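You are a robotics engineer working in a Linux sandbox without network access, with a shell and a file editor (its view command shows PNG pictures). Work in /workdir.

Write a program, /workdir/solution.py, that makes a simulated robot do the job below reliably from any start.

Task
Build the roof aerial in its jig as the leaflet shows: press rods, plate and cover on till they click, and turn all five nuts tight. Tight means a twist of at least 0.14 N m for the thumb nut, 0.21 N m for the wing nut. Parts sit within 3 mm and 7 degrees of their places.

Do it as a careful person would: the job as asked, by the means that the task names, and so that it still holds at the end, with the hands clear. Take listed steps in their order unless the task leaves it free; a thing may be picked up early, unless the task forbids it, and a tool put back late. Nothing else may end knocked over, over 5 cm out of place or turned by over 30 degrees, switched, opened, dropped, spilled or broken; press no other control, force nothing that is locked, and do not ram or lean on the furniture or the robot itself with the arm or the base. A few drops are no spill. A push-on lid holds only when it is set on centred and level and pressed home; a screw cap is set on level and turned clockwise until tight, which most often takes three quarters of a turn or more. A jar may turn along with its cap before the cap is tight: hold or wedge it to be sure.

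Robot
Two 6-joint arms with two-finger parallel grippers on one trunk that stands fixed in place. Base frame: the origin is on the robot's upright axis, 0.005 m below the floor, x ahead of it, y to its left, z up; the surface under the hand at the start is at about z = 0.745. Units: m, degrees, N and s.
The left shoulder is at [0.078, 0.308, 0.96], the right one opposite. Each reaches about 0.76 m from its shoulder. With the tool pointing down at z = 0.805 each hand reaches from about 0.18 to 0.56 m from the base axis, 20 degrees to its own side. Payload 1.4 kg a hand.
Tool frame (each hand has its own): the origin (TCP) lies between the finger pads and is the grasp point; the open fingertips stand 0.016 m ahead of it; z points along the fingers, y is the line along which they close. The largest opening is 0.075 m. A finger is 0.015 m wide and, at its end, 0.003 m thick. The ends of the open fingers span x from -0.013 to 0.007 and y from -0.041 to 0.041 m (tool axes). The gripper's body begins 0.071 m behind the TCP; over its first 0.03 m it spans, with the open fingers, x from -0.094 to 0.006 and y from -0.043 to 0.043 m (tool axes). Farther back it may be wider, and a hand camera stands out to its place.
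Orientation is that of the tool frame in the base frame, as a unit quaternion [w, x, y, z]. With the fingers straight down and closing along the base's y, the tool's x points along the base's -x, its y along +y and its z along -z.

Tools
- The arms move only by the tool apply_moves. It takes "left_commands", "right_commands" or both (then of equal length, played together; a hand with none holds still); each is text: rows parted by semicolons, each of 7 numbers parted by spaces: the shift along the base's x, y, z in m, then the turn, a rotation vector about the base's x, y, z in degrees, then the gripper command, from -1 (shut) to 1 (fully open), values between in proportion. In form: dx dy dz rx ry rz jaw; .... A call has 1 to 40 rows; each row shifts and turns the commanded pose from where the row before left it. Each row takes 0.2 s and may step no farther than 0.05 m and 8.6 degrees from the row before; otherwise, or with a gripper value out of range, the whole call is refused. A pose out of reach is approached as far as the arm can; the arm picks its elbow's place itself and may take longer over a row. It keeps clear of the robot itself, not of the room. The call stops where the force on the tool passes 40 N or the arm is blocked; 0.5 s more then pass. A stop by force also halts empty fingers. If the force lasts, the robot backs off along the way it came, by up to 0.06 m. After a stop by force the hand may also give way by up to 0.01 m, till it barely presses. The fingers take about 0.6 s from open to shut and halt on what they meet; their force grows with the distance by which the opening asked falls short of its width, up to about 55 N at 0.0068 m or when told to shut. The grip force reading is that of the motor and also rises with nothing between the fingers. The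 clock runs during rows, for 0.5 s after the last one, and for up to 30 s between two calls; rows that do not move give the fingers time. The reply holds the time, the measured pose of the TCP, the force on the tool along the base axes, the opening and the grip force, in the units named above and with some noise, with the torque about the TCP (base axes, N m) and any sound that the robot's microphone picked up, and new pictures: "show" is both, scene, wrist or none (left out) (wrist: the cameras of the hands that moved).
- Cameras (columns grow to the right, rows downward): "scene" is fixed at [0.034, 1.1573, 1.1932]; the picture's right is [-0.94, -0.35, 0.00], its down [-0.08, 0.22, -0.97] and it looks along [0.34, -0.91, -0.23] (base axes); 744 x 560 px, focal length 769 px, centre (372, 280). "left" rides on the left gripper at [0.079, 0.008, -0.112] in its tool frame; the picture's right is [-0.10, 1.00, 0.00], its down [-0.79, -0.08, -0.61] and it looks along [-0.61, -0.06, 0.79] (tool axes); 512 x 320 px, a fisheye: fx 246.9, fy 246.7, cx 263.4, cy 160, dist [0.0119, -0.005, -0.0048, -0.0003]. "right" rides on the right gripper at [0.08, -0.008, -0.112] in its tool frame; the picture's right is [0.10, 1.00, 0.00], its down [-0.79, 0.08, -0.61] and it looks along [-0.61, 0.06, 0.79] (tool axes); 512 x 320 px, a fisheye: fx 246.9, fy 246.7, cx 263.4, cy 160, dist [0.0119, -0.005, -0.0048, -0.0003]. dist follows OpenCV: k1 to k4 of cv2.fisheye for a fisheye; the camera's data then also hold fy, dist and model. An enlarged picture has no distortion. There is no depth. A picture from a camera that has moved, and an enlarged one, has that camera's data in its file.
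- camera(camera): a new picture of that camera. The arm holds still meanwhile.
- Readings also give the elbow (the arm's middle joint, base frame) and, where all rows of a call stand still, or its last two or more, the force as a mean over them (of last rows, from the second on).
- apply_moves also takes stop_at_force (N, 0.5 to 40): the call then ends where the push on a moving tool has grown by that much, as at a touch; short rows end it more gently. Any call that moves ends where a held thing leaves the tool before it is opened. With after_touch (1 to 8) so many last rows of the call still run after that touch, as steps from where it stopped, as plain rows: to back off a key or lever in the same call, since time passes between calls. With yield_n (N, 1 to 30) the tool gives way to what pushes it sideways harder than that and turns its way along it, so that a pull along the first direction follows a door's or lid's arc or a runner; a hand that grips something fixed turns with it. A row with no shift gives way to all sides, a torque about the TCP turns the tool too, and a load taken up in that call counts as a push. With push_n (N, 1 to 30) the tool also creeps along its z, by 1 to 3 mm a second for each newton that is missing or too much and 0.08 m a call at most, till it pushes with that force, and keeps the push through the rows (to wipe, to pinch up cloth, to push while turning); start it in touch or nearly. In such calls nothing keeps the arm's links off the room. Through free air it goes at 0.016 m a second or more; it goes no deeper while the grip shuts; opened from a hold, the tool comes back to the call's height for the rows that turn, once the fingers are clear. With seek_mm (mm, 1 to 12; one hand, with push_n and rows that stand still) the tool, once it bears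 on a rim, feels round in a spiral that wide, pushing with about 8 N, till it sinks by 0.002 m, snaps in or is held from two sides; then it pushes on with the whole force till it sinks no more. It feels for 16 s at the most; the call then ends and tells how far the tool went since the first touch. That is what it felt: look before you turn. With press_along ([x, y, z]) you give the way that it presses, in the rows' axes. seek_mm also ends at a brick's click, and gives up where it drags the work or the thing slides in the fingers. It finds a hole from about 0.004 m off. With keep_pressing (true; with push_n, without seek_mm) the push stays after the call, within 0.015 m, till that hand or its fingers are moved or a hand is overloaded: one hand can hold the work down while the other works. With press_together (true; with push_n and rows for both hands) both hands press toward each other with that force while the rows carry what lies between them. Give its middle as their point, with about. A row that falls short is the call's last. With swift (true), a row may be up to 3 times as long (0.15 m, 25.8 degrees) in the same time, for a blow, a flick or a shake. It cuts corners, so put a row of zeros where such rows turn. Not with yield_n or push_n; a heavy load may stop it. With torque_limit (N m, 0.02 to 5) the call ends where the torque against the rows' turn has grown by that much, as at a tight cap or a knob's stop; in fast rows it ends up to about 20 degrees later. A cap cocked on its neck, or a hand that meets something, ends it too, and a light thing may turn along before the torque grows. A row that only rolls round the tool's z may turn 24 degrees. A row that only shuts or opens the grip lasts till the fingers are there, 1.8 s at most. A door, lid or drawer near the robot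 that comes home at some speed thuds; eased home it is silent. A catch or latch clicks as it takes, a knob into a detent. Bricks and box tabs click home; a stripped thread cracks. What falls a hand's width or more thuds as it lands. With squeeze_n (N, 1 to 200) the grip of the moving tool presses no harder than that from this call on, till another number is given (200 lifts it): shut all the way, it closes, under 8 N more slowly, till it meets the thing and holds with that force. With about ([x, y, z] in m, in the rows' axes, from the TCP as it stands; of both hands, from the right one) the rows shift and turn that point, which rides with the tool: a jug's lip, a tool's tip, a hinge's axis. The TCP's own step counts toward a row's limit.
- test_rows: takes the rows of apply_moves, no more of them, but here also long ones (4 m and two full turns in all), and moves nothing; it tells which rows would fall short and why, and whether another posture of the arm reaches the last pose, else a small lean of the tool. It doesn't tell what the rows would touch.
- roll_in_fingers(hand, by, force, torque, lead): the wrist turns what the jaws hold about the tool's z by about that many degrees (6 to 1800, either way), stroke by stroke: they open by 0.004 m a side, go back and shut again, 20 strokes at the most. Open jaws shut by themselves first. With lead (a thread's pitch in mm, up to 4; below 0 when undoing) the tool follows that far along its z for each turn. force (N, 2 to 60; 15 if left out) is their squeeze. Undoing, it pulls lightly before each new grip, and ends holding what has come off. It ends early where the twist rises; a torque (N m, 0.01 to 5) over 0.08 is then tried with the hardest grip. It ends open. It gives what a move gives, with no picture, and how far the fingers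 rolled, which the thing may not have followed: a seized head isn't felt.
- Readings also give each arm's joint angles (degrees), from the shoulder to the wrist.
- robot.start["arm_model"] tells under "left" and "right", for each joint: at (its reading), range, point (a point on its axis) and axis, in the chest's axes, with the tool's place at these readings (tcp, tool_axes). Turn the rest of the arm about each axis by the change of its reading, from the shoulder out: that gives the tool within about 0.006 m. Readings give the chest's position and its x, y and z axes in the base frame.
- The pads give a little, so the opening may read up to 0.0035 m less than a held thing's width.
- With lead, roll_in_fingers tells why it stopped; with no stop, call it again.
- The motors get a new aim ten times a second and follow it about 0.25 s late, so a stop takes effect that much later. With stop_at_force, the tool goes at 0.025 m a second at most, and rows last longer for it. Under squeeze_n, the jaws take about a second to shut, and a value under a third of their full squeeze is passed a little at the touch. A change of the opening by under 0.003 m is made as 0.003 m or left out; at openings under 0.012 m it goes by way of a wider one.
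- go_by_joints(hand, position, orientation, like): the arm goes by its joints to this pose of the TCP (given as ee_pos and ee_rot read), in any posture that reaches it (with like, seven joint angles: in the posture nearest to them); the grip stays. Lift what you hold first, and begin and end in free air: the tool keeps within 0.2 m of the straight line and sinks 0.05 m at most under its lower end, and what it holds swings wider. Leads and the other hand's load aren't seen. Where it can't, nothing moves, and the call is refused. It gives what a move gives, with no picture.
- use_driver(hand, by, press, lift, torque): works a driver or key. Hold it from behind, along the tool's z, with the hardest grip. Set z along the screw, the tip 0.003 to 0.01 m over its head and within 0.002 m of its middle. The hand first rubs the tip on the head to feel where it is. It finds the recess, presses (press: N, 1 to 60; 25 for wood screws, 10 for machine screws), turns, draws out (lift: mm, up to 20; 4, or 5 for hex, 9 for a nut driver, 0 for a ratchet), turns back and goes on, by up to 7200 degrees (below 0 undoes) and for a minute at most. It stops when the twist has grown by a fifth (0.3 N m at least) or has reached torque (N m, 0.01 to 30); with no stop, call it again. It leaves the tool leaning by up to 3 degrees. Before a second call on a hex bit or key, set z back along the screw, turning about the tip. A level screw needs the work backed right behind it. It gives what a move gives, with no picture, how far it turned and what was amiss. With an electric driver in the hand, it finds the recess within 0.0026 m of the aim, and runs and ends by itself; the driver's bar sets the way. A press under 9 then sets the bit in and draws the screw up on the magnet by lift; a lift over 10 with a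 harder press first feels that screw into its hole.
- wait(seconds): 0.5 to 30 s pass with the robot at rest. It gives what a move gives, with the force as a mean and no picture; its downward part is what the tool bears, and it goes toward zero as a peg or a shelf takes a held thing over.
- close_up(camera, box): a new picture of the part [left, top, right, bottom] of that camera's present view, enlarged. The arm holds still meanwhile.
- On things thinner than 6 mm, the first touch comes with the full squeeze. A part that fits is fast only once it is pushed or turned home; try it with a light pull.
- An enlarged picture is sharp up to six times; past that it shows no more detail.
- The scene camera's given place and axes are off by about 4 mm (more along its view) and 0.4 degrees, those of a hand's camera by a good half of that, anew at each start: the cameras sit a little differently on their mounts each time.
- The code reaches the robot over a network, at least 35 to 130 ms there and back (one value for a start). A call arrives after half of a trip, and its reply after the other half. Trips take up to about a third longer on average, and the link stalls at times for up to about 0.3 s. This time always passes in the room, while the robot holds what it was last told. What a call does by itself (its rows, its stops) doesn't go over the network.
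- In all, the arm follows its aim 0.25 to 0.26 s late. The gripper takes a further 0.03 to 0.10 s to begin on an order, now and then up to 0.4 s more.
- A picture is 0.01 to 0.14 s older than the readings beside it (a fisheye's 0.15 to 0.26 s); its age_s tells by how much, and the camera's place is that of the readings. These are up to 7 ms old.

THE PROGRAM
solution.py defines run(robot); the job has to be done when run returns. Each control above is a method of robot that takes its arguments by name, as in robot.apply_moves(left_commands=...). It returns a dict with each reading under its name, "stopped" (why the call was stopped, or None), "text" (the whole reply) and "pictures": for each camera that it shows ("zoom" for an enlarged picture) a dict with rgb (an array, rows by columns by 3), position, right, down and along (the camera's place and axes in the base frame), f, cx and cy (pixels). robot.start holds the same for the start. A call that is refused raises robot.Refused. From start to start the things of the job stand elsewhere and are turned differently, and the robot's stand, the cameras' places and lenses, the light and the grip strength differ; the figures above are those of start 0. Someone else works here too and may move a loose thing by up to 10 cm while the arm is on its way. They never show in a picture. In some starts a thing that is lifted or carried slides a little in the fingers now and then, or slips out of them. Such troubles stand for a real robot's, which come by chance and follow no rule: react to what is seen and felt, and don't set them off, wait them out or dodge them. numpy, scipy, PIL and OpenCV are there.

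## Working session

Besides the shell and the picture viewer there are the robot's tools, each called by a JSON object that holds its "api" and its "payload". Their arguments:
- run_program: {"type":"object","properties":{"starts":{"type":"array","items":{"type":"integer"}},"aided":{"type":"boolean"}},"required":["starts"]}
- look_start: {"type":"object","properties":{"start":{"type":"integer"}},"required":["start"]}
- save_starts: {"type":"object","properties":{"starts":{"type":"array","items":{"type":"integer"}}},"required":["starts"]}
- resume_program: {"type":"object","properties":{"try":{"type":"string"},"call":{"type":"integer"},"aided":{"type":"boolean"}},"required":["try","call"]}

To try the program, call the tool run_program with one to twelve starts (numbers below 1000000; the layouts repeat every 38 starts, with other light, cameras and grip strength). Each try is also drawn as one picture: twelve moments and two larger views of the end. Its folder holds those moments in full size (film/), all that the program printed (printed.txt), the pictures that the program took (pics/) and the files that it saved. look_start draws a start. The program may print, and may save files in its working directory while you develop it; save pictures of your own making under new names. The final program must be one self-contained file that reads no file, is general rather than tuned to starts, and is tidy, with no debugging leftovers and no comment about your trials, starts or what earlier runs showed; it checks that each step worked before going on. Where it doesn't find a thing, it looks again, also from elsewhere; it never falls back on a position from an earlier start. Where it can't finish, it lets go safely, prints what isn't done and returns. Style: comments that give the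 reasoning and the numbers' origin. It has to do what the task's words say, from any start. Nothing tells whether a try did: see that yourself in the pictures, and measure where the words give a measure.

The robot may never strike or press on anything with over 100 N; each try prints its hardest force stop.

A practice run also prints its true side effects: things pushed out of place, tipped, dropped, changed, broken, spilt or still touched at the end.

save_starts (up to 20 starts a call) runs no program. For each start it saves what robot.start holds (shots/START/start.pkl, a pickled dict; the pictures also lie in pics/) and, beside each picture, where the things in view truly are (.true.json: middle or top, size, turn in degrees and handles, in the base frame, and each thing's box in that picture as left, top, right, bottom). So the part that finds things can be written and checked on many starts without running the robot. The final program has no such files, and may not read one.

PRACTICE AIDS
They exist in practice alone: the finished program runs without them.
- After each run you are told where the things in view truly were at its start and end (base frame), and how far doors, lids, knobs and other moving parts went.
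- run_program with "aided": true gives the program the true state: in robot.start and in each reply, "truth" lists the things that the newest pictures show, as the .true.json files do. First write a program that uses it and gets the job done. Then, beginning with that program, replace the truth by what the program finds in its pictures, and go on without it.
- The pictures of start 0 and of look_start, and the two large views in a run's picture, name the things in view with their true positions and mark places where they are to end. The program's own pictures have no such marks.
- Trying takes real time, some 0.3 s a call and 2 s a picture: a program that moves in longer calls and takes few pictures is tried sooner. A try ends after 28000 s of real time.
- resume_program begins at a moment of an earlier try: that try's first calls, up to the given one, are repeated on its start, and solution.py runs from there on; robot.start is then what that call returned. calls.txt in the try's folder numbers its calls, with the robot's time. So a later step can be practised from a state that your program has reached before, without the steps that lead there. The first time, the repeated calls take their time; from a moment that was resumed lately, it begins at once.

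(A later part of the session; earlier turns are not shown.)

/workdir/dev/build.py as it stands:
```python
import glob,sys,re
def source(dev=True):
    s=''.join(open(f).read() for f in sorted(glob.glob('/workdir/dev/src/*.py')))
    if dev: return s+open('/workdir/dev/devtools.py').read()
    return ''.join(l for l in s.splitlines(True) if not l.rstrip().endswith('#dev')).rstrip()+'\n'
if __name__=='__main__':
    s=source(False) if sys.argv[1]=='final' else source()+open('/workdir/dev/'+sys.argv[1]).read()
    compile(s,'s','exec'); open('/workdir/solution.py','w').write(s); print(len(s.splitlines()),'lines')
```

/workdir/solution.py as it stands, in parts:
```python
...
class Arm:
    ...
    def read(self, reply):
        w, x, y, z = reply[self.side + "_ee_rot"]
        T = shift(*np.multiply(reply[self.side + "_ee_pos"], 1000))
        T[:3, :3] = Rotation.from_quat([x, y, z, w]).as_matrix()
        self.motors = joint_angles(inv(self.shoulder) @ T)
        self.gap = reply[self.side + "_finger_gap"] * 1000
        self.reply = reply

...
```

```bash
cd /workdir/dev; cat src/75_survey*; cat r11.py; cat r7.py
```

```text
# ----------------------------------------------------------------------------
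# Finding the jig and the parts
# ----------------------------------------------------------------------------

# Places to look at, in two rounds: all over the mat, as high as the aerial,
# and down into the strip that the boom hides from the robot.
STRIP = [(22, y, 8) for y in (-40, 60, -170, 190)]
LOOKOUTS = [[(x * s - 15, y, 62) for y, s in ((130, 1), (390, -1), (-110, 1), (-370, -1)) for x in (-115, 0, 115)] + STRIP,
            [(x, y, 62) for y in (450, 260, 60, -60, -240, -420) for x in (-165, -65, 35, 155)] + STRIP]

# How a part is taken to lie: as at the start, a little off that, or any way at all.
FLAT, ASKEW, TUMBLED = range(3)


def best_of(fits, count):
    return sorted(fits, key=lambda fit: -fit.score)[:count]


class Surveyor(Bench):
    def wide_view(self, arm):
        """A whole picture. It also gives the mat's colour, against which all others are judged."""
        picture = arm.snap()
        chroma = picture.chroma[::3, ::3].reshape(-1, 2)
        for _ in range(4):
            near = chroma[norm(chroma - arm.mat, axis=1) < 0.2]
            if len(near) > 200:
                arm.mat = np.median(near, 0)
        return picture

    def find_fingers(self, arm):
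        """Measures how the camera sits on the hand, from the open fingers against the mat."""
        def predict():
            return arm.mount.estimate().inverse()

        for s in SIDES:
            shape = Shape([Solid((piece.points + Y * WIDEST / 2) * [1, s, 1]) for piece in FINGER.solids[:2]])
            picture = self.close_up(arm, [at(arm.pose(), [0, s * WIDEST / 2, 0])])
            fit = Fit(picture, shape, predict().T, self.belief.spread(predict()),
                      lambda points: points[:, 2] > 0).best()
            DEV.show(fit, "fingers")  #dev
            if fit.score > 0.4:
                T, noise = fit.reading()
                self.belief.update(predict, T, noise + covariance(about(0.1, 2), shift(0, s * WIDEST / 2, 10)))
            DEV.say("fingers", arm.side, fit.score, as_six(inv(arm.given_mount) @ arm.mount.value))  #dev

    def rough_jig(self, arm, picture):
        """The jig's pose that best explains which pixels show mat, and the share that it explains."""
        pixels = np.mgrid[0:picture.size[0]:5, 0:picture.size[1]:5].reshape(2, -1).T
        rays = picture.rays(pixels)
        free = picture.shows(rays) & ~arm.hides(rays * 400, 5)
        rays, (u, v) = rays[free], pixels[free].T
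        teal = norm(picture.chroma[v, u] - arm.mat, axis=1) < OFF_MAT
        guess = self.seen_by(arm, self.jig)
        root = np.linalg.cholesky(self.belief.spread(guess))

        def agreement(draw):
            camera = inv(guess.T @ nudge(root @ draw))
            ways = rays @ camera[:3, :3].T
            (x, y, _), (bx, by, _) = ((camera[:3, 3] + ways * (z - camera[2, 3]) / ways[:, 2:].clip(None, -0.01)).T
                                      for z in (0, BOOM_TOP - 5))
            # The mat's outline, less the leaflet and the boom.
            mat = (abs(x - 86) < 264) & (abs(y - 5) < 477) & ((x < 196) | (abs(y - 12) > 216))
            return np.mean(teal == (mat & ((abs(bx) > 11) | (abs(by - 5) > 298))))

        # Draws poses at random, then again and again round the best tenth of them.
        random = np.random.default_rng(0)
        draws = random.normal(size=(3000, 6))
        for _ in range(20):
            best = np.array(sorted(draws, key=lambda d: 0.0005 * d @ d - agreement(d))[:50])
            draws = random.multivariate_normal(best.mean(0), 1.4 * np.cov(best.T), 500)
        return guess.T @ nudge(root @ best.mean(0)), agreement(best[0]) * (teal.mean() > 0.2)

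    def sight_jig(self, arm, near, reach=150):
        """Measures the stretch of the jig nearest to a point."""
        y = np.clip(near[1], reach - 300, 300 - reach)
        picture = self.close_up(arm, [(0, y - reach, BOOM_TOP), (0, y + reach, BOOM_TOP)])
        return self.measure(arm, picture, self.jig)

    def find_jig(self):
        for arm in self.arms:
            arm.swing(arm.aside)
        for arm in self.arms:
            # Postures with the hand high over the table's middle, then its sides.
            for heading in (-30, -5, -50):
                arm.swing(np.array([heading * arm.sign, 14, 78, 84, 0, -heading * arm.sign]))
                picture = self.wide_view(arm)
                T, share = self.rough_jig(arm, picture)
                fit = Fit(picture, self.jig.shape, T, covariance([7, 11, 8, 2, 3, 1]),
                          self.sight_test(arm, self.jig)).best()
                DEV.show(fit, "roughjig")  #dev
                DEV.say("rough jig", arm.side, share, fit.score, as_six(inv(T) @ fit.T))  #dev
                if share > 0.8 and fit.score > 0.45:
                    self.belief.update(lambda: self.seen_by(arm, self.jig), fit.T,
                                       covariance([2, 2, 3, 1, 6, 0.5], shift(0, 0, BOOM_TOP)))
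                    if self.sight_jig(arm, Y * 150 * arm.sign):
                        break
            else:
                raise GiveUp("the jig isn't to be seen")
            self.find_fingers(arm)
            arm.swing(arm.aside)

    def aim_camera(self, point, distance, arms=None, but=None):
        """Takes the handier arm's camera to where it has a point in sight; returns that arm, if any."""
        options = []
        for arm in arms or self.arms:
            ahead = bearing(point - arm.stand()[:3, 3])
            for yaw, lean, side in itertools.product((0, ahead / 2, ahead, -50, 50, -90, 90), range(-10, 41, 5), (0, -15, 15)):
                # The middle of what the fingers leave in view lies 17 degrees off the tool's axis.
                T = (shift(*point) @ turn(Z * yaw) @ turn(X * side) @ turn(Y * (180 - lean))
                     @ shift(*-arm.given_mount[:3, 3] - at(turn(Y * -17), Z * distance)))
                cost = self.reach_cost(arm, T) + (abs(lean + 5) + abs(side) + abs(yaw) / 3) / 100
                cost += sum(np.exp(-(norm(at(T, arm.given_mount[:3, 3]) - eye) / 55) ** 4) for eye in self.eyes[-3:])
                options.append((cost - 0.3 * (point[1] * arm.sign > 0), arm, T))
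        cloud, least, best = self.cloud(), np.inf, None
        for cost, arm, T in sorted(options, key=lambda option: option[0]):
            if cost < least:
                cost += 5 * self.screened(arm, T, point, but)
            if cost < least and self.elbow_room(arm, T, cloud) > 15 and self.clearance(T, WIDEST, cloud) > 25:
                least, best, pose = cost, arm, T
        if best:
            DEV.say("aim", best.side, point, least, best.rough_angles(pose), self.screened(best, pose, point, but))  #dev
            best.opening = WIDEST
            self.eyes += [at(pose, best.given_mount[:3, 3])] * self.surveyed
            self.travel(best, pose)
        return best

    def blobs(self, arm, picture, near, spacing=np.inf):
        """Points on whatever stands out from the mat and is no known thing, each with its blob's radius."""
        pitch = 2.5
        ground = np.mgrid[-195:260:pitch, -480:540:pitch, 8:9][..., 0].transpose(1, 2, 0)
        seen = at(inv(arm.pose() @ arm.mount.value), ground)
        clear = picture.shows(seen) & (norm((ground - near)[..., :2], axis=2) < 270)
        clear[clear] = self.sight_test(arm, margin=4)(seen[clear]) & (BACKDROP.distance(ground[clear]) > 14)
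        tint = sample(picture.chroma, picture.pixels(seen)) - arm.mat

        def thick(mask, cells):
            return cv2.morphologyEx(np.uint8(mask), cv2.MORPH_OPEN, np.ones((cells, cells), np.uint8)) > 0

        def pieces(mask):
            count, labels, stats, _ = cv2.connectedComponentsWithStats(np.uint8(mask & clear))
            for k in sorted(range(1, count), key=lambda k: -stats[k, 4]):
                if stats[k, 4] * pitch ** 2 > 45:
                    (x, y), radius = cv2.minEnclosingCircle(np.float32(ground[labels == k][:, :2]))
                    yield np.array([x, y, 8]), radius, labels == k

        # A rod's clip also shows by its colour where the rod has rolled off the mat.
        for colour in (RED, YELLOW, BLUE):
            for middle, _, _ in pieces(thick(has_colour(tint, colour), 3)):
                yield middle, 0
        other = (ground[..., 0] > -MAT[0]) & (abs(ground[..., 1]) < MAT[1]) & (norm(tint, axis=2) > OFF_MAT)
        DEV.masks(sample(picture.rgb, picture.pixels(seen)), [(0, has_colour(tint, c)) for c in (RED, YELLOW, BLUE)] + [(0, other)], clear)  #dev
        for middle, radius, mask in pieces(other):
            for core, _, _ in pieces(thick(mask, 7)):
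                yield core, radius
            yield middle, radius
            if radius > 1.5 * spacing:
                yield from zip(thinned(ground[mask], spacing / 2), itertools.repeat(radius))

    def stuff_test(self, arm, picture, but, step=4):
        """A function that tells how well a fit covers what is neither mat nor a known thing: 1 at best."""
        camera = arm.pose() @ arm.mount.value
        pixels = (np.indices(picture.size // step).T + 0.5) * step
        rays = picture.rays(pixels).reshape(-1, 3)
        seen = rays * camera[2, 3] / -(rays @ camera[2, :3]).clip(None, -0.05)[:, None]
        ground = at(camera, seen)
        leaflet = BACKDROP.distance(ground) < 4
        clear = self.sight_test(arm, but, 1.5)(seen) & ~leaflet & (ground[:, 0] > -MAT[0]) & (abs(ground[:, 1]) < MAT[1])
        # Bare metal mirrors the mat, so mat inside the shape counts only half against it.
        stuff = np.where(norm(sample(picture.chroma, pixels) - arm.mat, axis=2) > OFF_MAT * 0.7, 1, -0.5)
        # Where no mat is behind it there's no telling; but the leaflet's print would fit anything.
        clear, hidden = clear.reshape(stuff.shape), 0.5 * ~leaflet.reshape(stuff.shape)

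        def covers(fit):
            inside = fit.silhouette(step)
            beside = cv2.dilate(inside, np.ones((9, 9))) - cv2.dilate(inside, np.ones((3, 3)))
            return (np.where(clear, stuff, hidden) * inside - clear * stuff.clip(0) * beside).sum() / (inside.sum() + 20)

        return covers

    def guesses(self, kind, eye, point, scatter, lying, others):
        """Poses of a kind of part on the line of sight to a point, each with its covariance."""
        sight = point - eye
        # Thin parts lie on blocks at the start. doubt is of the height and the two tilts.
        heights, *doubt = ([3], 8, 12, 12) if lying else ([6], 5, 1.5, 1.5) if kind.propped else ([0], 0.3, 1, 1)
        postures = kind.postures
        if lying == TUMBLED:
            # It may also have fallen onto other things.
            beneath = others[norm(np.cross(others - point, unit(sight)), axis=1) < kind.shape.radius + scatter]
            postures, heights = kind.tumbled(), np.arange(3, min(beneath[:, 2].max(initial=0) + 10, 70), 22)
        if lying and kind.is_rod:
            # Off the mat's edge a rod lies lower, and rolled by any angle.
            postures = postures + [shift(0, 0, -2) @ turn(Y * roll) @ shift(*-kind.shape.middle)
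                                   for roll in range(50, 160, 20)]
        step = np.clip(6 / kind.shape.radius / RAD, 6 if lying == TUMBLED else 4, 15)
        for rest, height in itertools.product(postures, heights):
            centre = at(rest, kind.shape.middle)
            if height < 10 or centre[2] + height < 75 + kind.shape.middle[2]:
                place = eye + sight * (min(centre[2], 20) + height - eye[2]) / sight[2]
                spread = covariance([scatter, scatter, *doubt, step], inv(rest) @ shift(*centre))
                for yaw in np.arange(0, 360 / kind.order if abs(rest[2, 2]) > 0.99 else 360, step):
                    yield shift(*place[:2], height) @ turn(Z * yaw) @ shift(*-centre[:2]) @ rest, spread

    def recognise(self, arm, picture, kind, middle, scatter, but=None, lying=FLAT):
        """The best fit, if any, of a kind of part near the line of sight to a point, however it is turned."""
        camera, in_sight = arm.pose() @ arm.mount.value, self.sight_test(arm, but)
        blind, others = self.belief.spread(arm.camera().inverse()), np.r_[self.cloud(but), self.rests]
        # Among so many postures, some fit any straight edges; the outline has to fit as well.
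        covers = self.stuff_test(arm, picture, but) if lying == TUMBLED and not kind.is_rod else lambda fit: 1

        def start(P, spread):
            fit = Fit(picture, kind.shape, inv(camera) @ P, spread + covariance(blind, inv(P)), in_sight)
            fit.kind, fit.place, fit.doubt = kind, P, spread
            return fit.shifted(rough=True)

        def finish(fit):
            P = camera @ fit.refine().T
            fit.raw = fit.score, covers(fit)  #dev
            fit.score *= min(1, fit.share / 0.6) * self.colour_match(arm, fit, kind) * min(1, 0.7 + 0.4 * covers(fit))
            # A neighbour that looks alike isn't taken for it.
            fit.score *= all(norm(at(P, kind.shape.middle) - other.middle()) > 12 for other in self.standing(but))
            if lying == TUMBLED:
                # It has to rest on something; a single picture tells its distance to a few mm.
                points = at(P, kind.shape.cloud)
                lowest = points[points[:, 0] > -MAT[0] - 20, 2].min(initial=99)
                fit.score *= 1 if abs(min(kind.shape.distance(at(inv(P), others)).min(), lowest - 3)) < 9 else 0.85
            return fit

        starts = [fit for guess in self.guesses(kind, camera[:3, 3], middle, scatter, lying, others) for fit in start(*guess)]
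        starts = sorted(best_of(starts, 3000), key=lambda fit: -fit.score * (0.5 + covers(fit)))
        fits = [finish(fit) for fit in starts[:[3 * len(kind.postures) + 1, 10 + 18 * kind.is_rod, 80][lying]]]
        # The postures tried are far apart, so the best are shaken a few times to find a better one near by.
        random = np.random.default_rng(0)
        for _ in range(4 * (lying == TUMBLED)):
            fits += [finish(other) for fit in best_of(fits, 8)
                     for jolt in random.multivariate_normal(np.zeros(6), fit.doubt / 2, 5)
                     for other in start(camera @ fit.T @ nudge(jolt), fit.doubt)]
        return best_of(fits, 1)

    def make_out(self, arm, picture, kind, middle, scatter, but=None, enough=1):
        """As recognise, in any posture. The freer a fit is to tilt, the more edges it finds by chance."""
        fits = []
        for lying, chance in ((FLAT, 0), (ASKEW, 0.03), (TUMBLED, 0.06)):
            if all(fit.score < enough for fit in fits):
                for fit in self.recognise(arm, picture, kind, middle, scatter, but, lying):
                    fit.score -= chance
                    DEV.blob(middle, lying, None, [fit], fit)  #dev
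                    fits += [fit] * int(lying != TUMBLED or fit.score > CONVINCING)
        return best_of(fits, 1)

    def adopt(self, arm, thing, fit):
        thing.known, thing.holder = True, None
        thing.place.reset(fit.place, fit.doubt)
        self.belief.update(lambda: self.seen_by(arm, thing), *fit.reading())

    def spot_again(self, arm, thing):
        """Measures a loose part, without trusting how it was turned; tells whether it is still there."""
        picture = self.close_up(arm, at(thing.pose(), thing.shape.corners))
        if self.measure(arm, picture, thing, CONVINCING):
            return True
        fits = self.make_out(arm, picture, thing.kind, thing.middle(), 10, thing, CONVINCING + 0.06)
        score = max([fit.score for fit in fits] + [CONVINCING - 0.07])
        if self.measure(arm, picture, thing, score - 0.02):
            return True
        if fits and fits[0].score == score:
            self.adopt(arm, thing, fits[0])
            return True
        return False

    def missing(self):
        return {t.kind: t for t in self.parts if not t.known}

    def inspect(self, arm, wide, near, lying, skipped):
        """Tries the missing parts on each blob round a point."""
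        tried = []
        while wanted := set(self.missing()) - {skipped}:
            for middle, radius in self.blobs(arm, wide, near):
                if norm((middle - near)[:2]) > 190 or any(
                        norm(middle - before) < 8 and (size or not radius) for before, size in tried):
                    continue
                tried.append((middle, radius))
                kinds = [k for k in self.kinds.values() if (k.shape.radius < 2.2 * radius + 12 if radius else k.is_rod)]
                if not wanted & set(kinds):
                    continue
                picture = self.close_up(arm, [middle], min(max(k.shape.radius for k in kinds), 1.3 * radius or 80) + 12)
                # Of the shapes that fit, the one that explains the most edge is taken. Kinds that
                # aren't missing join in, so that one of them isn't mistaken for another.
                fits = []
                for kind in sorted(kinds, key=lambda k: k not in wanted):
                    if kind in wanted or any(f.score > CONVINCING for f in fits):
                        fits += self.recognise(arm, picture, kind, middle, 4 + kind.shape.radius / 8,
                                               lying=ASKEW if middle[1] > MAT[1] else lying)
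                fit = max(fits, key=lambda f: (f.score - 0.55) * f.length, default=None)
                DEV.blob(middle, radius, None, fits, fit)  #dev
                if fit and fit.score > CONVINCING and fit.kind in wanted:
                    self.adopt(arm, self.missing()[fit.kind], fit)
                    # What was found may be the blob's neighbour.
                    tried.pop()
                    break
            else:
                return

    def hunt(self, arm, wide, near, thing):
        """Tries a lost part in every posture: on all that is unexplained round a point, and on the aerial."""
        radius, fell, last = thing.shape.radius, thing.pose(), thing.middle()
        spacing, tried, fits = 12 + radius / 2, [], []
        points = [middle for middle, size in self.blobs(arm, wide, near, spacing)
                  if norm((middle - near)[:2]) < 190 and (size > radius / 4 or thing.kind.colour and not size)]
        aerial = self.cloud()
        aerial = aerial[(aerial[:, 2] > BOOM_TOP) & (norm((aerial - last)[:, :2], axis=1) < 50)]
        for group in (points, thinned(aerial, spacing) if norm((near - last)[:2]) < 130 else []):
            for point in sorted(group, key=lambda p: norm((p - last)[:2]) // 80):
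                if all(norm(point - before) > spacing for before in tried) and all(f.score < 0.7 for f in fits):
                    tried.append(point)
                    picture = self.close_up(arm, [point], radius + spacing)
                    fits += self.make_out(arm, picture, thing.kind, point, spacing / 2)
        for fit in best_of(fits, 1):
            if fit.score > CONVINCING:
                self.adopt(arm, thing, fit)
                # A chance fit doesn't stand up to a look from elsewhere.
                arm = self.aim_camera(thing.middle(), 190 + radius / 2, but=thing) or arm
                self.sight_jig(arm, thing.middle())
                if not self.spot_again(arm, thing):
                    thing.known, thing.place.value = False, fell

    def search(self, kind=None, lost=None):
        """Looks for all missing parts or one of a kind; for one that was lost, first where it last was."""
        def count():
            return sum(t.known for t in self.parts if t.kind is kind)

        before = count()
        rounds = [np.array(points, float) for points in LOOKOUTS]
        if lost:
            near = np.r_[lost.middle()[:2], 8]
            rounds = [[near]] * 2 + [sorted(points, key=lambda p: norm(p - near)) for points in rounds]
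        for k, points in enumerate(rounds):
            for point in points:
                arm = self.missing() and count() == before and self.aim_camera(point, 220 if k % 2 else 260)
                if not arm:
                    continue
                self.sight_jig(arm, point)
                wide, knocked = self.wide_view(arm), []
                if lost and k == 0:
                    # It may have knocked its neighbours. Those that aren't found elsewhere count as covered up.
                    knocked = [t for t in self.standing() if not t.fitted and t.kind is not kind
                               and norm(t.middle() - near) < t.shape.radius + 80 and not self.spot_again(arm, t)]
                for thing in knocked:
                    thing.known = False
                self.inspect(arm, wide, point, ASKEW if k % 2 or knocked else FLAT, lost and kind)
                for thing in knocked:
                    thing.known = True
                if lost:
                    self.hunt(arm, wide, point, lost)


class Clumsy(Job):
    "Development only: lets go of each kind once on the way, to exercise the recovery."
    dropped=set()
    def insert(b,t,seat,step):
        if step.kind not in b.todrop: return Job.insert(b,t,seat,step)
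        b.todrop.remove(step.kind); arm=t.holder; rng=np.random.default_rng(DEV.calls)
        for _ in range(300):
            P=shift(rng.uniform(-110,0),seat[1,3]+rng.uniform(-80,80),rng.uniform(85,110))@turn(level(rng.uniform(0,360))*rng.uniform(0,35))@turn(Z*rng.uniform(0,360))
            T=P@inv(t.place.value)
            if np.isfinite(b.reach_cost(arm,T)) and t.shape.distance(at(inv(P),b.cloud())).min()>15 and b.clearance(T,60,b.cloud())>10: break
        DEV.say('DROP',step.kind,P[:3,3],angle(P[:3,2],Z))
        b.travel(arm,T); arm.jaws(arm.gap+8); arm.jaws(0)
        Job.insert(b,t,seat,step)
def run(robot):
    DEV.out=open('out.txt','w')
    import traceback,glob
    b=Clumsy(Spy(robot)); s=int(os.getcwd().split('start')[-1])
    C=eval(open('/workdir/dev/conf').read()); DEV.fast=True; b.todrop=C['drop'][s]
    try:
        b.find_jig(); b.search(); b.surveyed=True; DEV.check(b); DEV.save(b,'s')
        steps=[STEPS[k] for k in C['steps'][s]]
        for k in range(len(steps)):
            DEV.say('STEP',k,steps[k].kind); DEV.limit=time.time()+C.get('limit',1500)
            try: b.take_step(steps[k:])
            except (GiveUp,RuntimeError) as e:
                DEV.say('GiveUp',e); b.lost=None
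                if steps[k].kind=='plate': raise
            DEV.save(b,'k%d'%k)
        DEV.say('FINISHED')
    except Exception: DEV.say(traceback.format_exc()); DEV.save(b,'x')
def run(robot):
    DEV.out=open('out.txt','w')
    import traceback,glob
    b=Job(Spy(robot))
    C=eval(open('/workdir/dev/conf').read())
    DEV.fast=C.get('fast',False)
    try:
        if robot.start['time_s']>1:
            DEV.load(b,glob.glob('/workdir/runs/'+C['state'])[0])
            for a in b.arms: a.read(robot.start)
        else:
            b.find_jig(); b.search(); b.surveyed=True; DEV.check(b); DEV.save(b,'s')
        for k in range(sum(t.fitted for t in b.parts),C.get('last',20)):
            DEV.say('STEP',k,STEPS[k].kind); DEV.limit=time.time()+C.get('limit',1500)
            b.take_step(STEPS[k:])
            DEV.save(b,'k%d'%k)
        b.leave()
        DEV.say('FINISHED')
    except Exception: DEV.say(traceback.format_exc()); DEV.save(b,'x')
```

```bash
cd /workdir/dev; cat src/80_handle* src/90_job*; cat t52.py; cat s.sh w.sh
```

```text
# ----------------------------------------------------------------------------
# Taking parts up and letting them go
# ----------------------------------------------------------------------------

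class Handler(Surveyor):
    def lose(self, thing, why):
        if thing.holder:
            self.let_go(thing)
        thing.known, self.lost = False, thing
        raise Mishap(why)

    def find_again(self, arm, thing):
        if not self.spot_again(arm, thing):
            self.lose(thing, "it has moved")

    def pick(self, thing, move):
        arm, grip = move.arm, move.grip
        planner = Planner(self, thing)
        back = shift(0, 0, -STANDOFF)
        P = thing.pose()
        opening, _ = planner.opening(arm, P, grip)
        self.tried += [P @ grip.T] + [move.target @ grip.T] * int(move.final)
        # If the aerial hides the part from over the grip, it is measured against the jig from elsewhere.
        hidden = (self.screened(arm, P @ grip.T @ back, thing.middle(), thing) > 0.3 and thing.kind.is_round
                  and self.aim_camera(thing.middle(), 210, [arm], thing))
        for _ in range(3):
            before = P @ grip.T
            if hidden:
                self.sight_jig(arm, thing.middle(), 80)
            else:
                arm.opening = opening
                self.travel(arm, before @ back)
            self.find_again(arm, thing)
            P = thing.kind.nearest(thing.pose(), P)
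            thing.place.reset(thing.place.estimate() @ (inv(thing.pose()) @ P), about(0, 0))
            change = as_six(inv(before) @ P @ grip.T)
            if (norm(change[3:]) > 20 or norm(change[:3]) > 25
                    or self.clearance(P @ grip.T, opening, planner.cloud, -99) < -1.5):
                raise Mishap("it lies otherwise than it seemed")
            if hidden or norm(change[:2]) < 6:
                break
        if hidden:
            arm.opening = opening
            self.travel(arm, P @ grip.T @ back)
            self.sight_jig(arm, thing.middle(), 80)
            P = thing.pose()
        T = P @ grip.T
        arm.glide(T @ shift(0, 0, -14))
        arm.settle(T @ shift(0, 0, -14), (arm.opening - grip.width) / 2 - 1.5, 3)
        arm.glide(T, pace=7)
        arm.settle(T, 1.3, 1.0, tries=3)
        arm.jaws(0)
        DEV.say("   gap", arm.gap, grip.width, arm.reply[arm.side + "_grasp_force"])  #dev
        if not arm.grips(grip):
            arm.jaws(grip.width + 10)
            arm.glide(T @ back)
            thing.place.loosen(thing.level_spread(STRAY))
            raise Mishap("the fingers missed it")
        # Closing, the fingers draw the part to their middle and square it up.
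        hold = inv(arm.pose()) @ P
        hold[1, 3] -= at(hold @ grip.T, Z * 10)[1]
        thing.holder, arm.held, arm.grip = arm, thing, grip
        if thing.kind.propped:
            self.rests = np.r_[self.rests, at(P, thing.shape.cloud[::5])]
        thing.place.reset(hold, covariance([1, 0.5, 1, 1.5, 2, 1.5], inv(hold) @ shift(0, 0, 10)))
        self.lift(arm)
        self.measure_hold(thing)

    def lift(self, arm):
        """Draws the hand and what it holds away from all else."""
        T = arm.pose(arm.goal)
        way = self.way_out(T, arm.gap if arm.held else arm.opening, self.cloud(), arm.held)
        if not way:
            self.let_go(arm.held, 3)
            self.lift(arm)
            raise Mishap("held like this, it can't be drawn out")
        first, last = way
        DEV.say("   lift", first, last)  #dev
        if norm(first) > 4:
            # In one go, the soft arm would cut the corner.
            arm.glide(shift(*first) @ T)
        arm.glide(shift(*first) @ T, shift(*last) @ T)

    def push_out(self, thing):
        """Pushes a part that no grip reaches into the open, with the shut fingers."""
        arm, T, way = Planner(self, thing).next_push()
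        DEV.say("push", arm.side, as_six(T), way)  #dev
        arm.opening = 0
        self.travel(arm, T @ shift(0, 0, -15))
        self.sight_jig(arm, thing.middle(), 80)
        arm.glide(T, pace=7, touching=True)
        arm.glide(shift(*way) @ T, pace=5, touching=True)
        thing.place.reset(shift(*way - 4 * unit(way)) @ thing.pose(), 4 * thing.level_spread(STRAY))
        self.lift(arm)
        self.find_again(arm, thing)

    def let_go(self, thing, side=5):
        arm = thing.holder
        thing.place.reset(arm.tool() @ thing.place.estimate(), about(0.5, 1))
        thing.holder = arm.held = None
        arm.jaws(arm.gap + 1.5 + 2 * side)

    def set_down(self, thing, target):
        """Puts the held part on the mat; if it leans a little, it rocks upright."""
        arm, kind = thing.holder, thing.kind

        def tool(height):
            return shift(0, 0, height) @ target @ inv(thing.place.value)

        self.travel(arm, tool(25))
        sure = self.measure_hold(thing)
        arm.glide(tool(6))
        if sure:
            arm.glide(tool(0), touching=True)
            arm.settle(tool(0), 4, 0.8, tries=2)
        DEV.rel("down", thing, target)  #dev
        self.let_go(thing)
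        lean = angle(Z, target[2, :3])
        rocked = turn(unit(np.cross(Z, target[2, :3])) * lean * (lean < 80))
        thing.place.reset(kind.grounded(target @ rocked), about(0, 0))
        thing.place.loosen(thing.level_spread(STRAY))
        arm.glide(arm.pose(arm.goal) @ shift(0, 0, -12), shift(0, 0, 12) @ arm.pose(arm.goal) @ shift(0, 0, -STANDOFF))
        self.find_again(arm, thing)



# ----------------------------------------------------------------------------
# The job
# ----------------------------------------------------------------------------

class Job(Screwer):
    def loose(self, step):
        return [t for t in self.parts if t.kind.name == step.kind and t.known and not t.fitted]

    def seats(self, step):
        """The poses in which the hand may let go of a step's part."""
        kind = self.kinds[step.kind]
        seat = shift(0, 0, step.entry - 3 if step.finish == "screw" else 2) @ step.seat
        return [seat @ turn(Z * a) for a in range(0, 360, 15 if kind.is_round else 360 // kind.order)]

    def clear_away(self, thing, coming, step):
        """Moves a part aside now if, after the coming steps, it would be harder to get at."""
        for _ in range(3):
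            planner = Planner(self, thing, self.seats(step), coming)
            later, _ = planner.next_move()
            # What lies under the aerial is also hard to see.
            above = planner.cloud[planner.cloud[:, 2] > BOOM_TOP + 2]
            later += 1.5 * (norm((above - thing.middle())[:, :2], axis=1).min() < 20)
            now, move = planner.next_move(early=True) if later > 3 else (np.inf, None)
            if not now < later - 0.3:
                break
            self.pick(thing, move)
            self.set_down(thing, move.target)

    def make_room(self, steps):
        """Sees to the loose parts near the first of these steps, before its part roofs them over."""
        roof = KDTree(at(steps[0].seat, self.kinds[steps[0].kind].shape.cloud)[:, :2])
        for k, step in {step.kind: (k, step) for k, step in enumerate(steps) if step.kind != steps[0].kind}.values():
            for thing in self.loose(step):
                if not thing.handy and roof.query(thing.middle()[:2])[0] < 130:
                    self.clear_away(thing, steps[:k], step)
                    thing.handy = True

    def fetch(self, step):
        """Gets a part for the step into a grip that can seat it; returns it and its seat."""
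        things, seats = self.loose(step), self.seats(step)
        # One that lies askew on the seat is in the way of any other.
        things = [t for t in things if (self.misfit(t, step.seat)[:2] < 20).all()] or things
        for _ in range(6):
            plans = [(Planner(self, thing, seats).next_move(), thing) for thing in things]
            (_, move), thing = min(plans, key=lambda plan: plan[0][0])
            if not move:
                self.push_out(thing)
                raise Mishap("no grip reached it")
            self.pick(thing, move)
            if move.final:
                return thing, step.seat @ turn(Z * bearing((inv(step.seat) @ move.target)[:3, 0]))
            self.set_down(thing, move.target)
            things = [thing]
        raise Mishap("it doesn't come to lie handily")

    def is_on(self, thing, step):
        """Whether a part has got past the top of its stud or the boom."""
        most = [3, step.entry - 2 if step.finish == "screw" else 4.5, 8]
        return thing.threaded or (self.misfit(thing, step.seat) < most).all()

    def do_step(self, step):
        # What two presses don't get home has caught on something, and is set on anew.
        thing = next((t for t in self.loose(step) if self.is_on(t, step) and (t.presses < 2 or self.latched())), None)
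        if not thing:
            thing, seat = self.fetch(step)
            thing.presses = 0
            self.heard.clear()
            self.insert(thing, seat, step)
            self.withdraw(thing.holder, thing, seat)
            if not self.is_on(thing, step) and not self.latched():
                raise Mishap("it sits askew")
        if step.finish == "press" and not self.latched():
            thing.presses += 1
            self.withdraw(self.press(thing), thing, step.seat)
            if not self.latched():
                raise Mishap("it hasn't clicked")
        if step.finish == "screw":
            self.screw(thing, step.seat)
        thing.fitted = True
        self.heard.clear()
        DEV.say("DONE", step.kind, self.misfit(thing, step.seat))  #dev

    def empty_hands(self):
        """Puts down what a hand still holds, or notes where it fell."""
        for arm in self.arms:
            thing = arm.held
            if thing and arm.gap < EMPTY:
                self.lose(thing, "it has fallen")
            if thing:
                self.set_down(thing, Planner(self, thing).nearest_spot())

    def take_step(self, steps):
        """Does the first of these steps, starting over after each mishap."""
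        step, self.tried, self.eyes = steps[0], [], []
        for _ in range(20):
            try:
                self.empty_hands()
                if not self.surveyed:
                    self.search()
                    self.surveyed = True
                if self.lost:
                    self.search(self.lost.kind, self.lost)
                    self.lost = None
                if not self.loose(step):
                    self.search(self.kinds[step.kind])
                if not self.loose(step):
                    raise GiveUp(f"the {step.kind} isn't to be found")
                self.make_room(steps)
                return self.do_step(step)
            except Mishap as mishap:
                print(f"At the {step.kind}: {mishap}.")
                DEV.say("MISHAP", mishap)  #dev
        raise GiveUp(f"the {step.kind} went wrong again and again")

    def leave(self):
        """Puts down what the hands hold, and takes them clear."""
        for action in [self.empty_hands] * 2 + [functools.partial(self.park, arm) for arm in self.arms]:
            try:
                action()
            except (GiveUp, Mishap, self.robot.Refused) as why:
                print(f"On leaving: {why}.")


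def run(robot):
    job, steps = Job(robot), list(STEPS)
    try:
        job.find_jig()
        while steps:
            job.take_step(steps)
            steps.pop(0)
        print("The aerial is built.")
    except (GiveUp, Mishap, robot.Refused) as why:
        print(f"Stopping: {why}. Not done:", ", ".join(step.kind for step in steps))
    job.leave()

from cases import *
os.makedirs('/tmp/o',exist_ok=True); DEV.dir='/tmp/o'
for f in glob.glob('/tmp/o/*'): os.remove(f)
for run,last in [('042_start18',520),('042_start6',244),('039_start14',450),('041_start13',200),('038_start10',450)]:
    if sys.argv[1:] and run not in sys.argv: continue
    b=loaded(run+'/state_s*'); P=pics(run); s=int(run.split('start')[1])
    for k,T in true_rods(s,b):
        m=at(T,k.shape.middle)
        if m[1]<480: continue
        t=min(b.parts,key=lambda t:norm(t.middle()-m)); print(run,k.name,m,angle(T[:3,2],Z).round()); n=0
        for c,(f,side) in P.items():
            if c>last or c<15 or 'zoom' not in f: continue
            arm,pic=picture(b,f,side); cam=arm.pose()@arm.mount.value
            if not pic.shows(at(inv(cam),[m]),130).all(): continue
            n+=1
            if n>9: break
            sight=m-cam[:3,3]; mid=cam[:3,3]+sight*(8-cam[2,3])/sight[2]+np.r_[np.random.default_rng(c).normal(size=2)*3,0]
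            t0=time.time(); fits=b.recognise(arm,pic,k,mid,4+k.shape.radius/8,t,ASKEW); DEV.calls=c
            for fit in fits:
                W=cam@fit.T; DEV.show(fit,run)
                print('   ',c,'sc %.2f len %d'%(fit.score,fit.length),fit.note,'err',at(W,k.shape.middle)-m,'tilt %.0f'%angle(W[:3,2],Z),'%.1fs'%(time.time()-t0))
#!/bin/bash
# s.sh RUN...: summary
for r in "$@"; do for d in /workdir/runs/$r*; do f=$d/out.txt; echo "== $(basename $d) done $(grep -c DONE $f) sinks $(grep -c ' seen ' $f) picks $(grep -c '   gap ' $f) unknown $(grep -c 'part .* False' $f) tight-swings $(grep 'swing' $f | grep -vc ' 22$')"
grep "MISHAP\|!!\|FINISHED\|Error\|GiveUp\|Refused" $f | grep -v "heard: snap'\]\|torque grew" | sed 's/  */ /g' | cut -c1-170; grep DONE $f | tr -d '[]' | awk '$(NF-2)>1.6 || $(NF)>2' ; done; done
#!/bin/bash
# w.sh RUN FROM TO [exclude]: log between calls
awk -v a=$2 -v b=$3 '{n=substr($1,2)+0} /^\[/ && n>=a && n<=b' /workdir/runs/$1/out.txt | grep -v "${4:-zzzz}" | sed 's/ M \[[^]]*\]//; s/  */ /g; s/ [0-9]*s w[0-9]*\]/]/' | cut -c1-190
```

```bash
cd /workdir/dev; cat > flakes.py <<'E'
import ast,sys,builtins,re
src=open('/workdir/solution.py').read(); tree=ast.parse(src)
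import symtable
top=symtable.symtable(src,'s','exec'); G={s.get_name() for s in top.get_symbols() if s.is_assigned() or s.is_imported() or s.is_namespace()}|set(dir(builtins))
def walk(t):
    for s in t.get_symbols():
        if s.is_global() and s.is_referenced() and s.get_name() not in G: print('undefined',s.get_name(),'in',t.get_name())
    for c in t.get_children(): walk(c)
walk(top)
defs={n.name for n in ast.walk(tree) if isinstance(n,(ast.FunctionDef,ast.ClassDef))}|{n.attr for n in ast.walk(tree) if isinstance(n,ast.Attribute) and isinstance(n.ctx,ast.Store)}|{n.id for n in ast.walk(tree) if isinstance(n,ast.Name) and isinstance(n.ctx,ast.Store)}
for n in ast.walk(tree):
    if isinstance(n,ast.Attribute) and isinstance(n.value,ast.Name) and n.value.id in('self','arm','thing','kind','fit','picture','grip','step') and n.attr not in defs: print('attr?',n.value.id,n.attr,n.lineno)
for d in sorted(defs):
    if len(re.findall(r'\b'+d+r'\b',src))==1: print('unused',d)
E
python build.py final; python flakes.py; python build.py r11.py
```

```text
2702 lines
attr? grip _replace 987
attr? picture get 395
attr? picture get 398
unused __array_ufunc__
unused __matmul__
unused __rmatmul__
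unused run
2858 lines
```

```bash
cd /workdir/dev; timeout 250 python t52.py 042_start18 039_start14 2>&1 | cut -c1-170 & cd /workdir/dev; timeout 250 python t52.py 042_start6 041_start13 2>&1 | cut -c1-170 > /tmp/b.txt; wait; cat /tmp/b.txt
```

```text
042_start18 long rod [-57.4 496.4  -1. ] 140.0
    51 sc 0.74 len 303 (91, 91) err [-0.9  2.8 -0.4] tilt 141 1.7s
    117 sc 0.73 len 344 (89, 53) err [-0.7  1.7 -0.3] tilt 141 1.7s
    121 sc 0.74 len 294 (90, 57) err [ 0.2 -0.9 -0.7] tilt 141 1.5s
    330 sc 0.72 len 315 (88, 44) err [-0.7  2.3 -1. ] tilt 141 1.7s
    437 sc 0.75 len 334 (89, 48) err [-1.1  2.3  1.4] tilt 140 1.6s
    441 sc 0.72 len 341 (90, 60) err [-0.7  2.  -0.4] tilt 141 1.7s
    442 sc 0.72 len 341 (90, 56) err [-0.8  1.9 -0.3] tilt 141 1.7s
    443 sc 0.75 len 340 (90, 57) err [-0.7  1.9 -0.5] tilt 141 1.7s
    447 sc 0.72 len 339 (90, 56) err [ 0.5  0.2 -0.7] tilt 141 1.6s
039_start14 long rod [153.4 498.3   1. ] 62.0
    40 sc 0.71 len 277 (92, 18) err [-3.4  0.9 -1.4] tilt 63 1.6s
    103 sc 0.76 len 271 (89, 53) err [-2.7 -1.4  0.6] tilt 62 1.5s
    412 sc 0.77 len 327 (90, 46) err [-1.6 -0.  -1.6] tilt 63 1.6s
    414 sc 0.76 len 327 (89, 46) err [-2.4 -0.1 -0.8] tilt 63 1.6s
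    418 sc 0.74 len 326 (88, 47) err [-4.9  1.   0.4] tilt 62 1.6s
    420 sc 0.71 len 319 (88, 42) err [-4.4 -0.4 -2. ] tilt 63 1.6s
    428 sc 0.28 len 315 (50, 0) err [17.8  5.3 11.3] tilt 59 1.5s
Traceback (most recent call last):
  File "/workdir/dev/t52.py", line 3, in <module>
    for f in glob.glob('/tmp/o/*'): os.remove(f)
                                    ~~~~~~~~~^^^
FileNotFoundError: [Errno 2] No such file or directory: '/tmp/o/f0111_006_B77balun.jpg'
```

{"api": "run_program", "payload": {"starts": [11,17], "aided": true}}

```text
start 11: the program ran to its end; ended at 1606 s after 721 calls; force stops 0; side effects: none; picture: runs/045_start11/film.png
truly, at the start (base frame, m): dipole loop middle [0.38, -0.346, 0.775], turned -93.0 degrees; balun board middle [0.546, 0.228, 0.776], turned -3.0 degrees; reflector grid middle [0.375, -0.425, 0.817], turned 87.0 degrees; nylon washer middle [0.31, -0.155, 0.771], turned -93.0 degrees; mast saddle middle [0.466, -0.224, 0.766], turned -93.0 degrees; mast strap middle [0.528, -0.227, 0.777], turned -93.0 degrees; short director rod middle [0.336, 0.415, 0.772], turned -93.0 degrees; short director rod middle [0.501, 0.33, 0.772], turned -93.0 degrees; medium director rod middle [0.625, 0.319, 0.767], turned -30.0 degrees; medium director rod middle [0.503, 0.368, 0.772], turned -93.0 degrees; medium director rod middle [0.373, 0.514, 0.757], turned -75.0 degrees; long director rod middle [0.238, 0.392, 0.767], turned 175.0 degrees; long director rod middle [0.505, 0.406, 0.772], turned -93.0 degrees; terminal plate middle [0.307, 0.213, 0.776], turned -3.0 degrees; thumb nut middle [0.525, -0.044, 0.767], turned 128.0 degrees; terminal cover middle [0.298, 0.029, 0.774], turned 64.0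 degrees
truly, at the end (base frame, m): dipole loop middle [0.38, -0.346, 0.775], turned -93.0 degrees; balun board middle [0.55, -0.031, 0.766], turned -102.0 degrees; reflector grid middle [0.375, -0.425, 0.817], turned 87.0 degrees; nylon washer middle [0.391, -0.148, 0.807], turned 84.0 degrees; mast saddle middle [0.466, -0.224, 0.766], turned -93.0 degrees; mast strap middle [0.528, -0.227, 0.777], turned -93.0 degrees; short director rod middle [0.392, 0.331, 0.767], turned 73.0 degrees; short director rod middle [0.413, 0.273, 0.806], turned -93.0 degrees; medium director rod middle [0.625, 0.319, 0.767], turned -30.0 degrees; medium director rod middle [0.353, 0.263, 0.767], turned 18.0 degrees; medium director rod middle [0.409, 0.197, 0.806], turned -93.0 degrees; long director rod middle [0.403, 0.083, 0.806], turned 87.0 degrees; long director rod middle [0.459, 0.089, 0.767], turned 178.0 degrees; terminal plate middle [0.398, -0.011, 0.81], turned -93.0 degrees; thumb nut middle [0.306, -0.042, 0.767], turned 112.0 degrees; thumb nut middle [0.419, -0.012, 0.827], turned 173.0 degrees
At the short rod: it has slipped from the fingers.
At the short rod: it has fallen.
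At the medium rod: it has slipped from the fingers.
At the medium rod: it has fallen.
At the medium rod: the fingers missed it.
At the long rod: it has slipped from the fingers.
At the long rod: it has fallen.
At the balun: it has slipped from the fingers.
At the balun: it has fallen.
At the balun: it has moved.
At the thumb nut: it has slipped from the fingers.
At the thumb nut: it has fallen.
At the cover: it has slipped from the fingers.
At the cover: it has fallen.
At the washer: it has slipped from the fingers.
At the washer: it has fallen.
At the washer: the fingers missed it.
At the washer: it sits askew.

start 17: the program ran to its end; ended at 1113 s after 522 calls; force stops 0; side effects: none; picture: runs/045_start17/film.png
truly, at the start (base frame, m): dipole loop middle [0.384, -0.438, 0.771], turned -91.0 degrees; balun board middle [0.528, 0.141, 0.772], turned -1.0 degrees; reflector grid middle [0.383, -0.517, 0.813], turned 89.0 degrees; nylon washer middle [0.307, -0.25, 0.767], turned -91.0 degrees; mast saddle middle [0.466, -0.313, 0.762], turned -91.0 degrees; mast strap middle [0.528, -0.314, 0.774], turned -91.0 degrees; short director rod middle [0.311, 0.321, 0.768], turned -91.0 degrees; short director rod middle [0.48, 0.242, 0.768], turned -91.0 degrees; medium director rod middle [0.568, 0.363, 0.763], turned -96.0 degrees; medium director rod middle [0.481, 0.28, 0.768], turned -91.0 degrees; medium director rod middle [0.348, 0.369, 0.763], turned 97.0 degrees; long director rod middle [0.268, 0.244, 0.763], turned -134.0 degrees; long director rod middle [0.481, 0.318, 0.768], turned -91.0 degrees; terminal plate middle [0.258, 0.126, 0.772], turned -1.0 degrees; thumb nut middle [0.527, 0.056, 0.763], turned -91.0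 degrees; thumb nut middle [0.362, -0.043, 0.763], turned 176.0 degrees
truly, at the end (base frame, m): dipole loop middle [0.39, -0.123, 0.81], turned -90.0 degrees; balun board middle [0.39, -0.101, 0.816], turned -91.0 degrees; reflector grid middle [0.269, -0.427, 0.767], turned -132.0 degrees; nylon washer middle [0.307, -0.25, 0.767], turned -91.0 degrees; mast saddle middle [0.386, -0.325, 0.808], turned 89.0 degrees; mast strap middle [0.387, -0.325, 0.824], turned -91.0 degrees; short director rod middle [0.311, 0.321, 0.768], turned -91.0 degrees; short director rod middle [0.48, 0.242, 0.768], turned -91.0 degrees; medium director rod middle [0.568, 0.363, 0.763], turned -96.0 degrees; medium director rod middle [0.481, 0.28, 0.768], turned -91.0 degrees; medium director rod middle [0.348, 0.369, 0.763], turned 97.0 degrees; long director rod middle [0.268, 0.244, 0.763], turned -134.0 degrees; long director rod middle [0.481, 0.318, 0.768], turned -91.0 degrees; terminal plate middle [0.39, -0.101, 0.806], turned -91.0 degrees; thumb nut middle [0.411, -0.101, 0.823], turned -89.0 degrees; thumb nut middle [0.314, -0.066, 0.763], turned 167.0 degrees
At the wing nut: it has slipped from the fingers.
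At the wing nut: it has fallen.
At the plate: it has slipped from the fingers.
At the plate: it has fallen.
At the dipole: it has slipped from the fingers.
At the dipole: it has fallen.
At the thumb nut: it has slipped from the fingers.
At the thumb nut: it has fallen.
At the reflector: it has slipped from the fingers.
At the reflector: it has fallen.
```

```bash
cd /workdir/dev; ./s.sh 045; grep -h "STEP\|DONE\|DROP" ../runs/045_start*/out.txt | sed 's/  */ /g' | cut -c1-120
```

```text
== 045_start11 done 6 sinks 10 picks 21 unknown 0 tight-swings 0
[108 132s w185] MISHAP it has slipped from the fingers
[109 133s w185] MISHAP it has fallen
[173 245s w369] MISHAP it has slipped from the fingers
[174 246s w370] MISHAP it has fallen
[192 301s w472] MISHAP the fingers missed it
[283 423s w640] MISHAP it has slipped from the fingers
[284 424s w640] MISHAP it has fallen
[392 583s w843] MISHAP it has slipped from the fingers
[393 584s w843] MISHAP it has fallen
[479 957s w1385] MISHAP it has moved
[498 1008s w1832] GiveUp time limit
[508 1285s w1864] MISHAP it has slipped from the fingers
[509 1286s w1864] MISHAP it has fallen
[575 1382s w1998] !! apply_moves ['heard: thud']
[576 1383s w1999] MISHAP it has slipped from the fingers
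[577 1384s w1999] MISHAP it has fallen
[663 1545s w2270] !! apply_moves ['heard: thud']
[664 1546s w2271] MISHAP it has slipped from the fingers
[665 1547s w2271] MISHAP it has fallen
[688 1570s w2317] MISHAP the fingers missed it
[721 1606s w2395] MISHAP it sits askew
[721 1606s w2450] GiveUp no finger reaches the washer
[721 1606s w2450] FINISHED
== 045_start17 done 7 sinks 12 picks 17 unknown 0 tight-swings 0
[147 191s w266] MISHAP it has slipped from the fingers
[148 192s w267] MISHAP it has fallen
[243 327s w461] MISHAP it has slipped from the fingers
[244 328s w461] MISHAP it has fallen
[317 478s w702] MISHAP it has slipped from the fingers
[318 479s w703] MISHAP it has fallen
[385 590s w870] MISHAP it has slipped from the fingers
[386 591s w870] MISHAP it has fallen
[498 858s w1397] MISHAP it has slipped from the fingers
[499 859s w1405] MISHAP it has fallen
[522 1113s w2341] GiveUp time limit
[522 1113s w2341] FINISHED
[80 88s w145] STEP 0 short rod
[105 128s w182] DROP short rod [-39.8 358.2 87.4] 13.88
[162 226s w347] DONE short rod [0.6 0.7 0.3]
[162 226s w347] STEP 1 medium rod
[170 240s w364] DROP medium rod [-23.4 277. 106.5] 6.52
[244 366s w578] DONE medium rod [0.5 1.1 0.5]
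[244 366s w578] STEP 2 long rod
[280 418s w634] DROP long rod [ -0.3 126.1 104.2] 29.34
[343 521s w770] DONE long rod [0.4 0.6 0.3]
[343 521s w770] STEP 3 plate
[378 562s w824] DONE plate [0.6 1.3 1. ]
[378 562s w824] STEP 4 balun
[389 578s w838] DROP balun [-108.6 39.7 98.4] 33.41
[498 1008s w1832] STEP 5 thumb nut
[505 1281s w1859] DROP thumb nut [-101.4 -31.7 105.1] 28.09
[566 1371s w1984] DONE thumb nut [0.3 2.9 0.1]
[566 1371s w1984] STEP 6 cover
[573 1379s w1994] DROP cover [-92.2 69.2 105.4] 3.29
[654 1533s w2256] DONE cover [0.3 0.2 0.7]
[654 1533s w2256] STEP 7 washer
[661 1542s w2267] DROP washer [ -86.2 -134.5 102.7] 1.26
[78 87s w138] STEP 0 saddle
[98 125s w183] DONE saddle [0.6 0.4 0.4]
[98 125s w183] STEP 1 strap
[120 150s w218] DONE strap [0.9 0.5 0.4]
[120 150s w218] STEP 2 wing nut
[144 186s w259] DROP wing nut [ -6.4 -142.2 97.4] 6.45
[231 310s w443] DONE wing nut [0.4 5.5 0.2]
[231 310s w443] STEP 3 plate
[240 322s w454] DROP plate [-37.5 -81.7 91. ] 18.21
[306 461s w687] DONE plate [0.4 0.4 0.3]
[306 461s w687] STEP 4 dipole
[314 473s w698] DROP dipole [-81.6 -61.4 107.6] 12.4
[352 542s w815] DONE dipole [0.5 0.4 1.5]
[352 542s w815] STEP 5 balun
[372 570s w851] DONE balun [0.9 0.3 0.5]
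[372 570s w851] STEP 6 thumb nut
[382 586s w863] DROP thumb nut [-80.7 -0.1 105.6] 18.2
[472 823s w1339] DONE thumb nut [0.2 3.7 0.1]
[472 823s w1339] STEP 7 reflector
[495 853s w1379] DROP reflector [ -11.1 -161.9 104.2] 9.77
```

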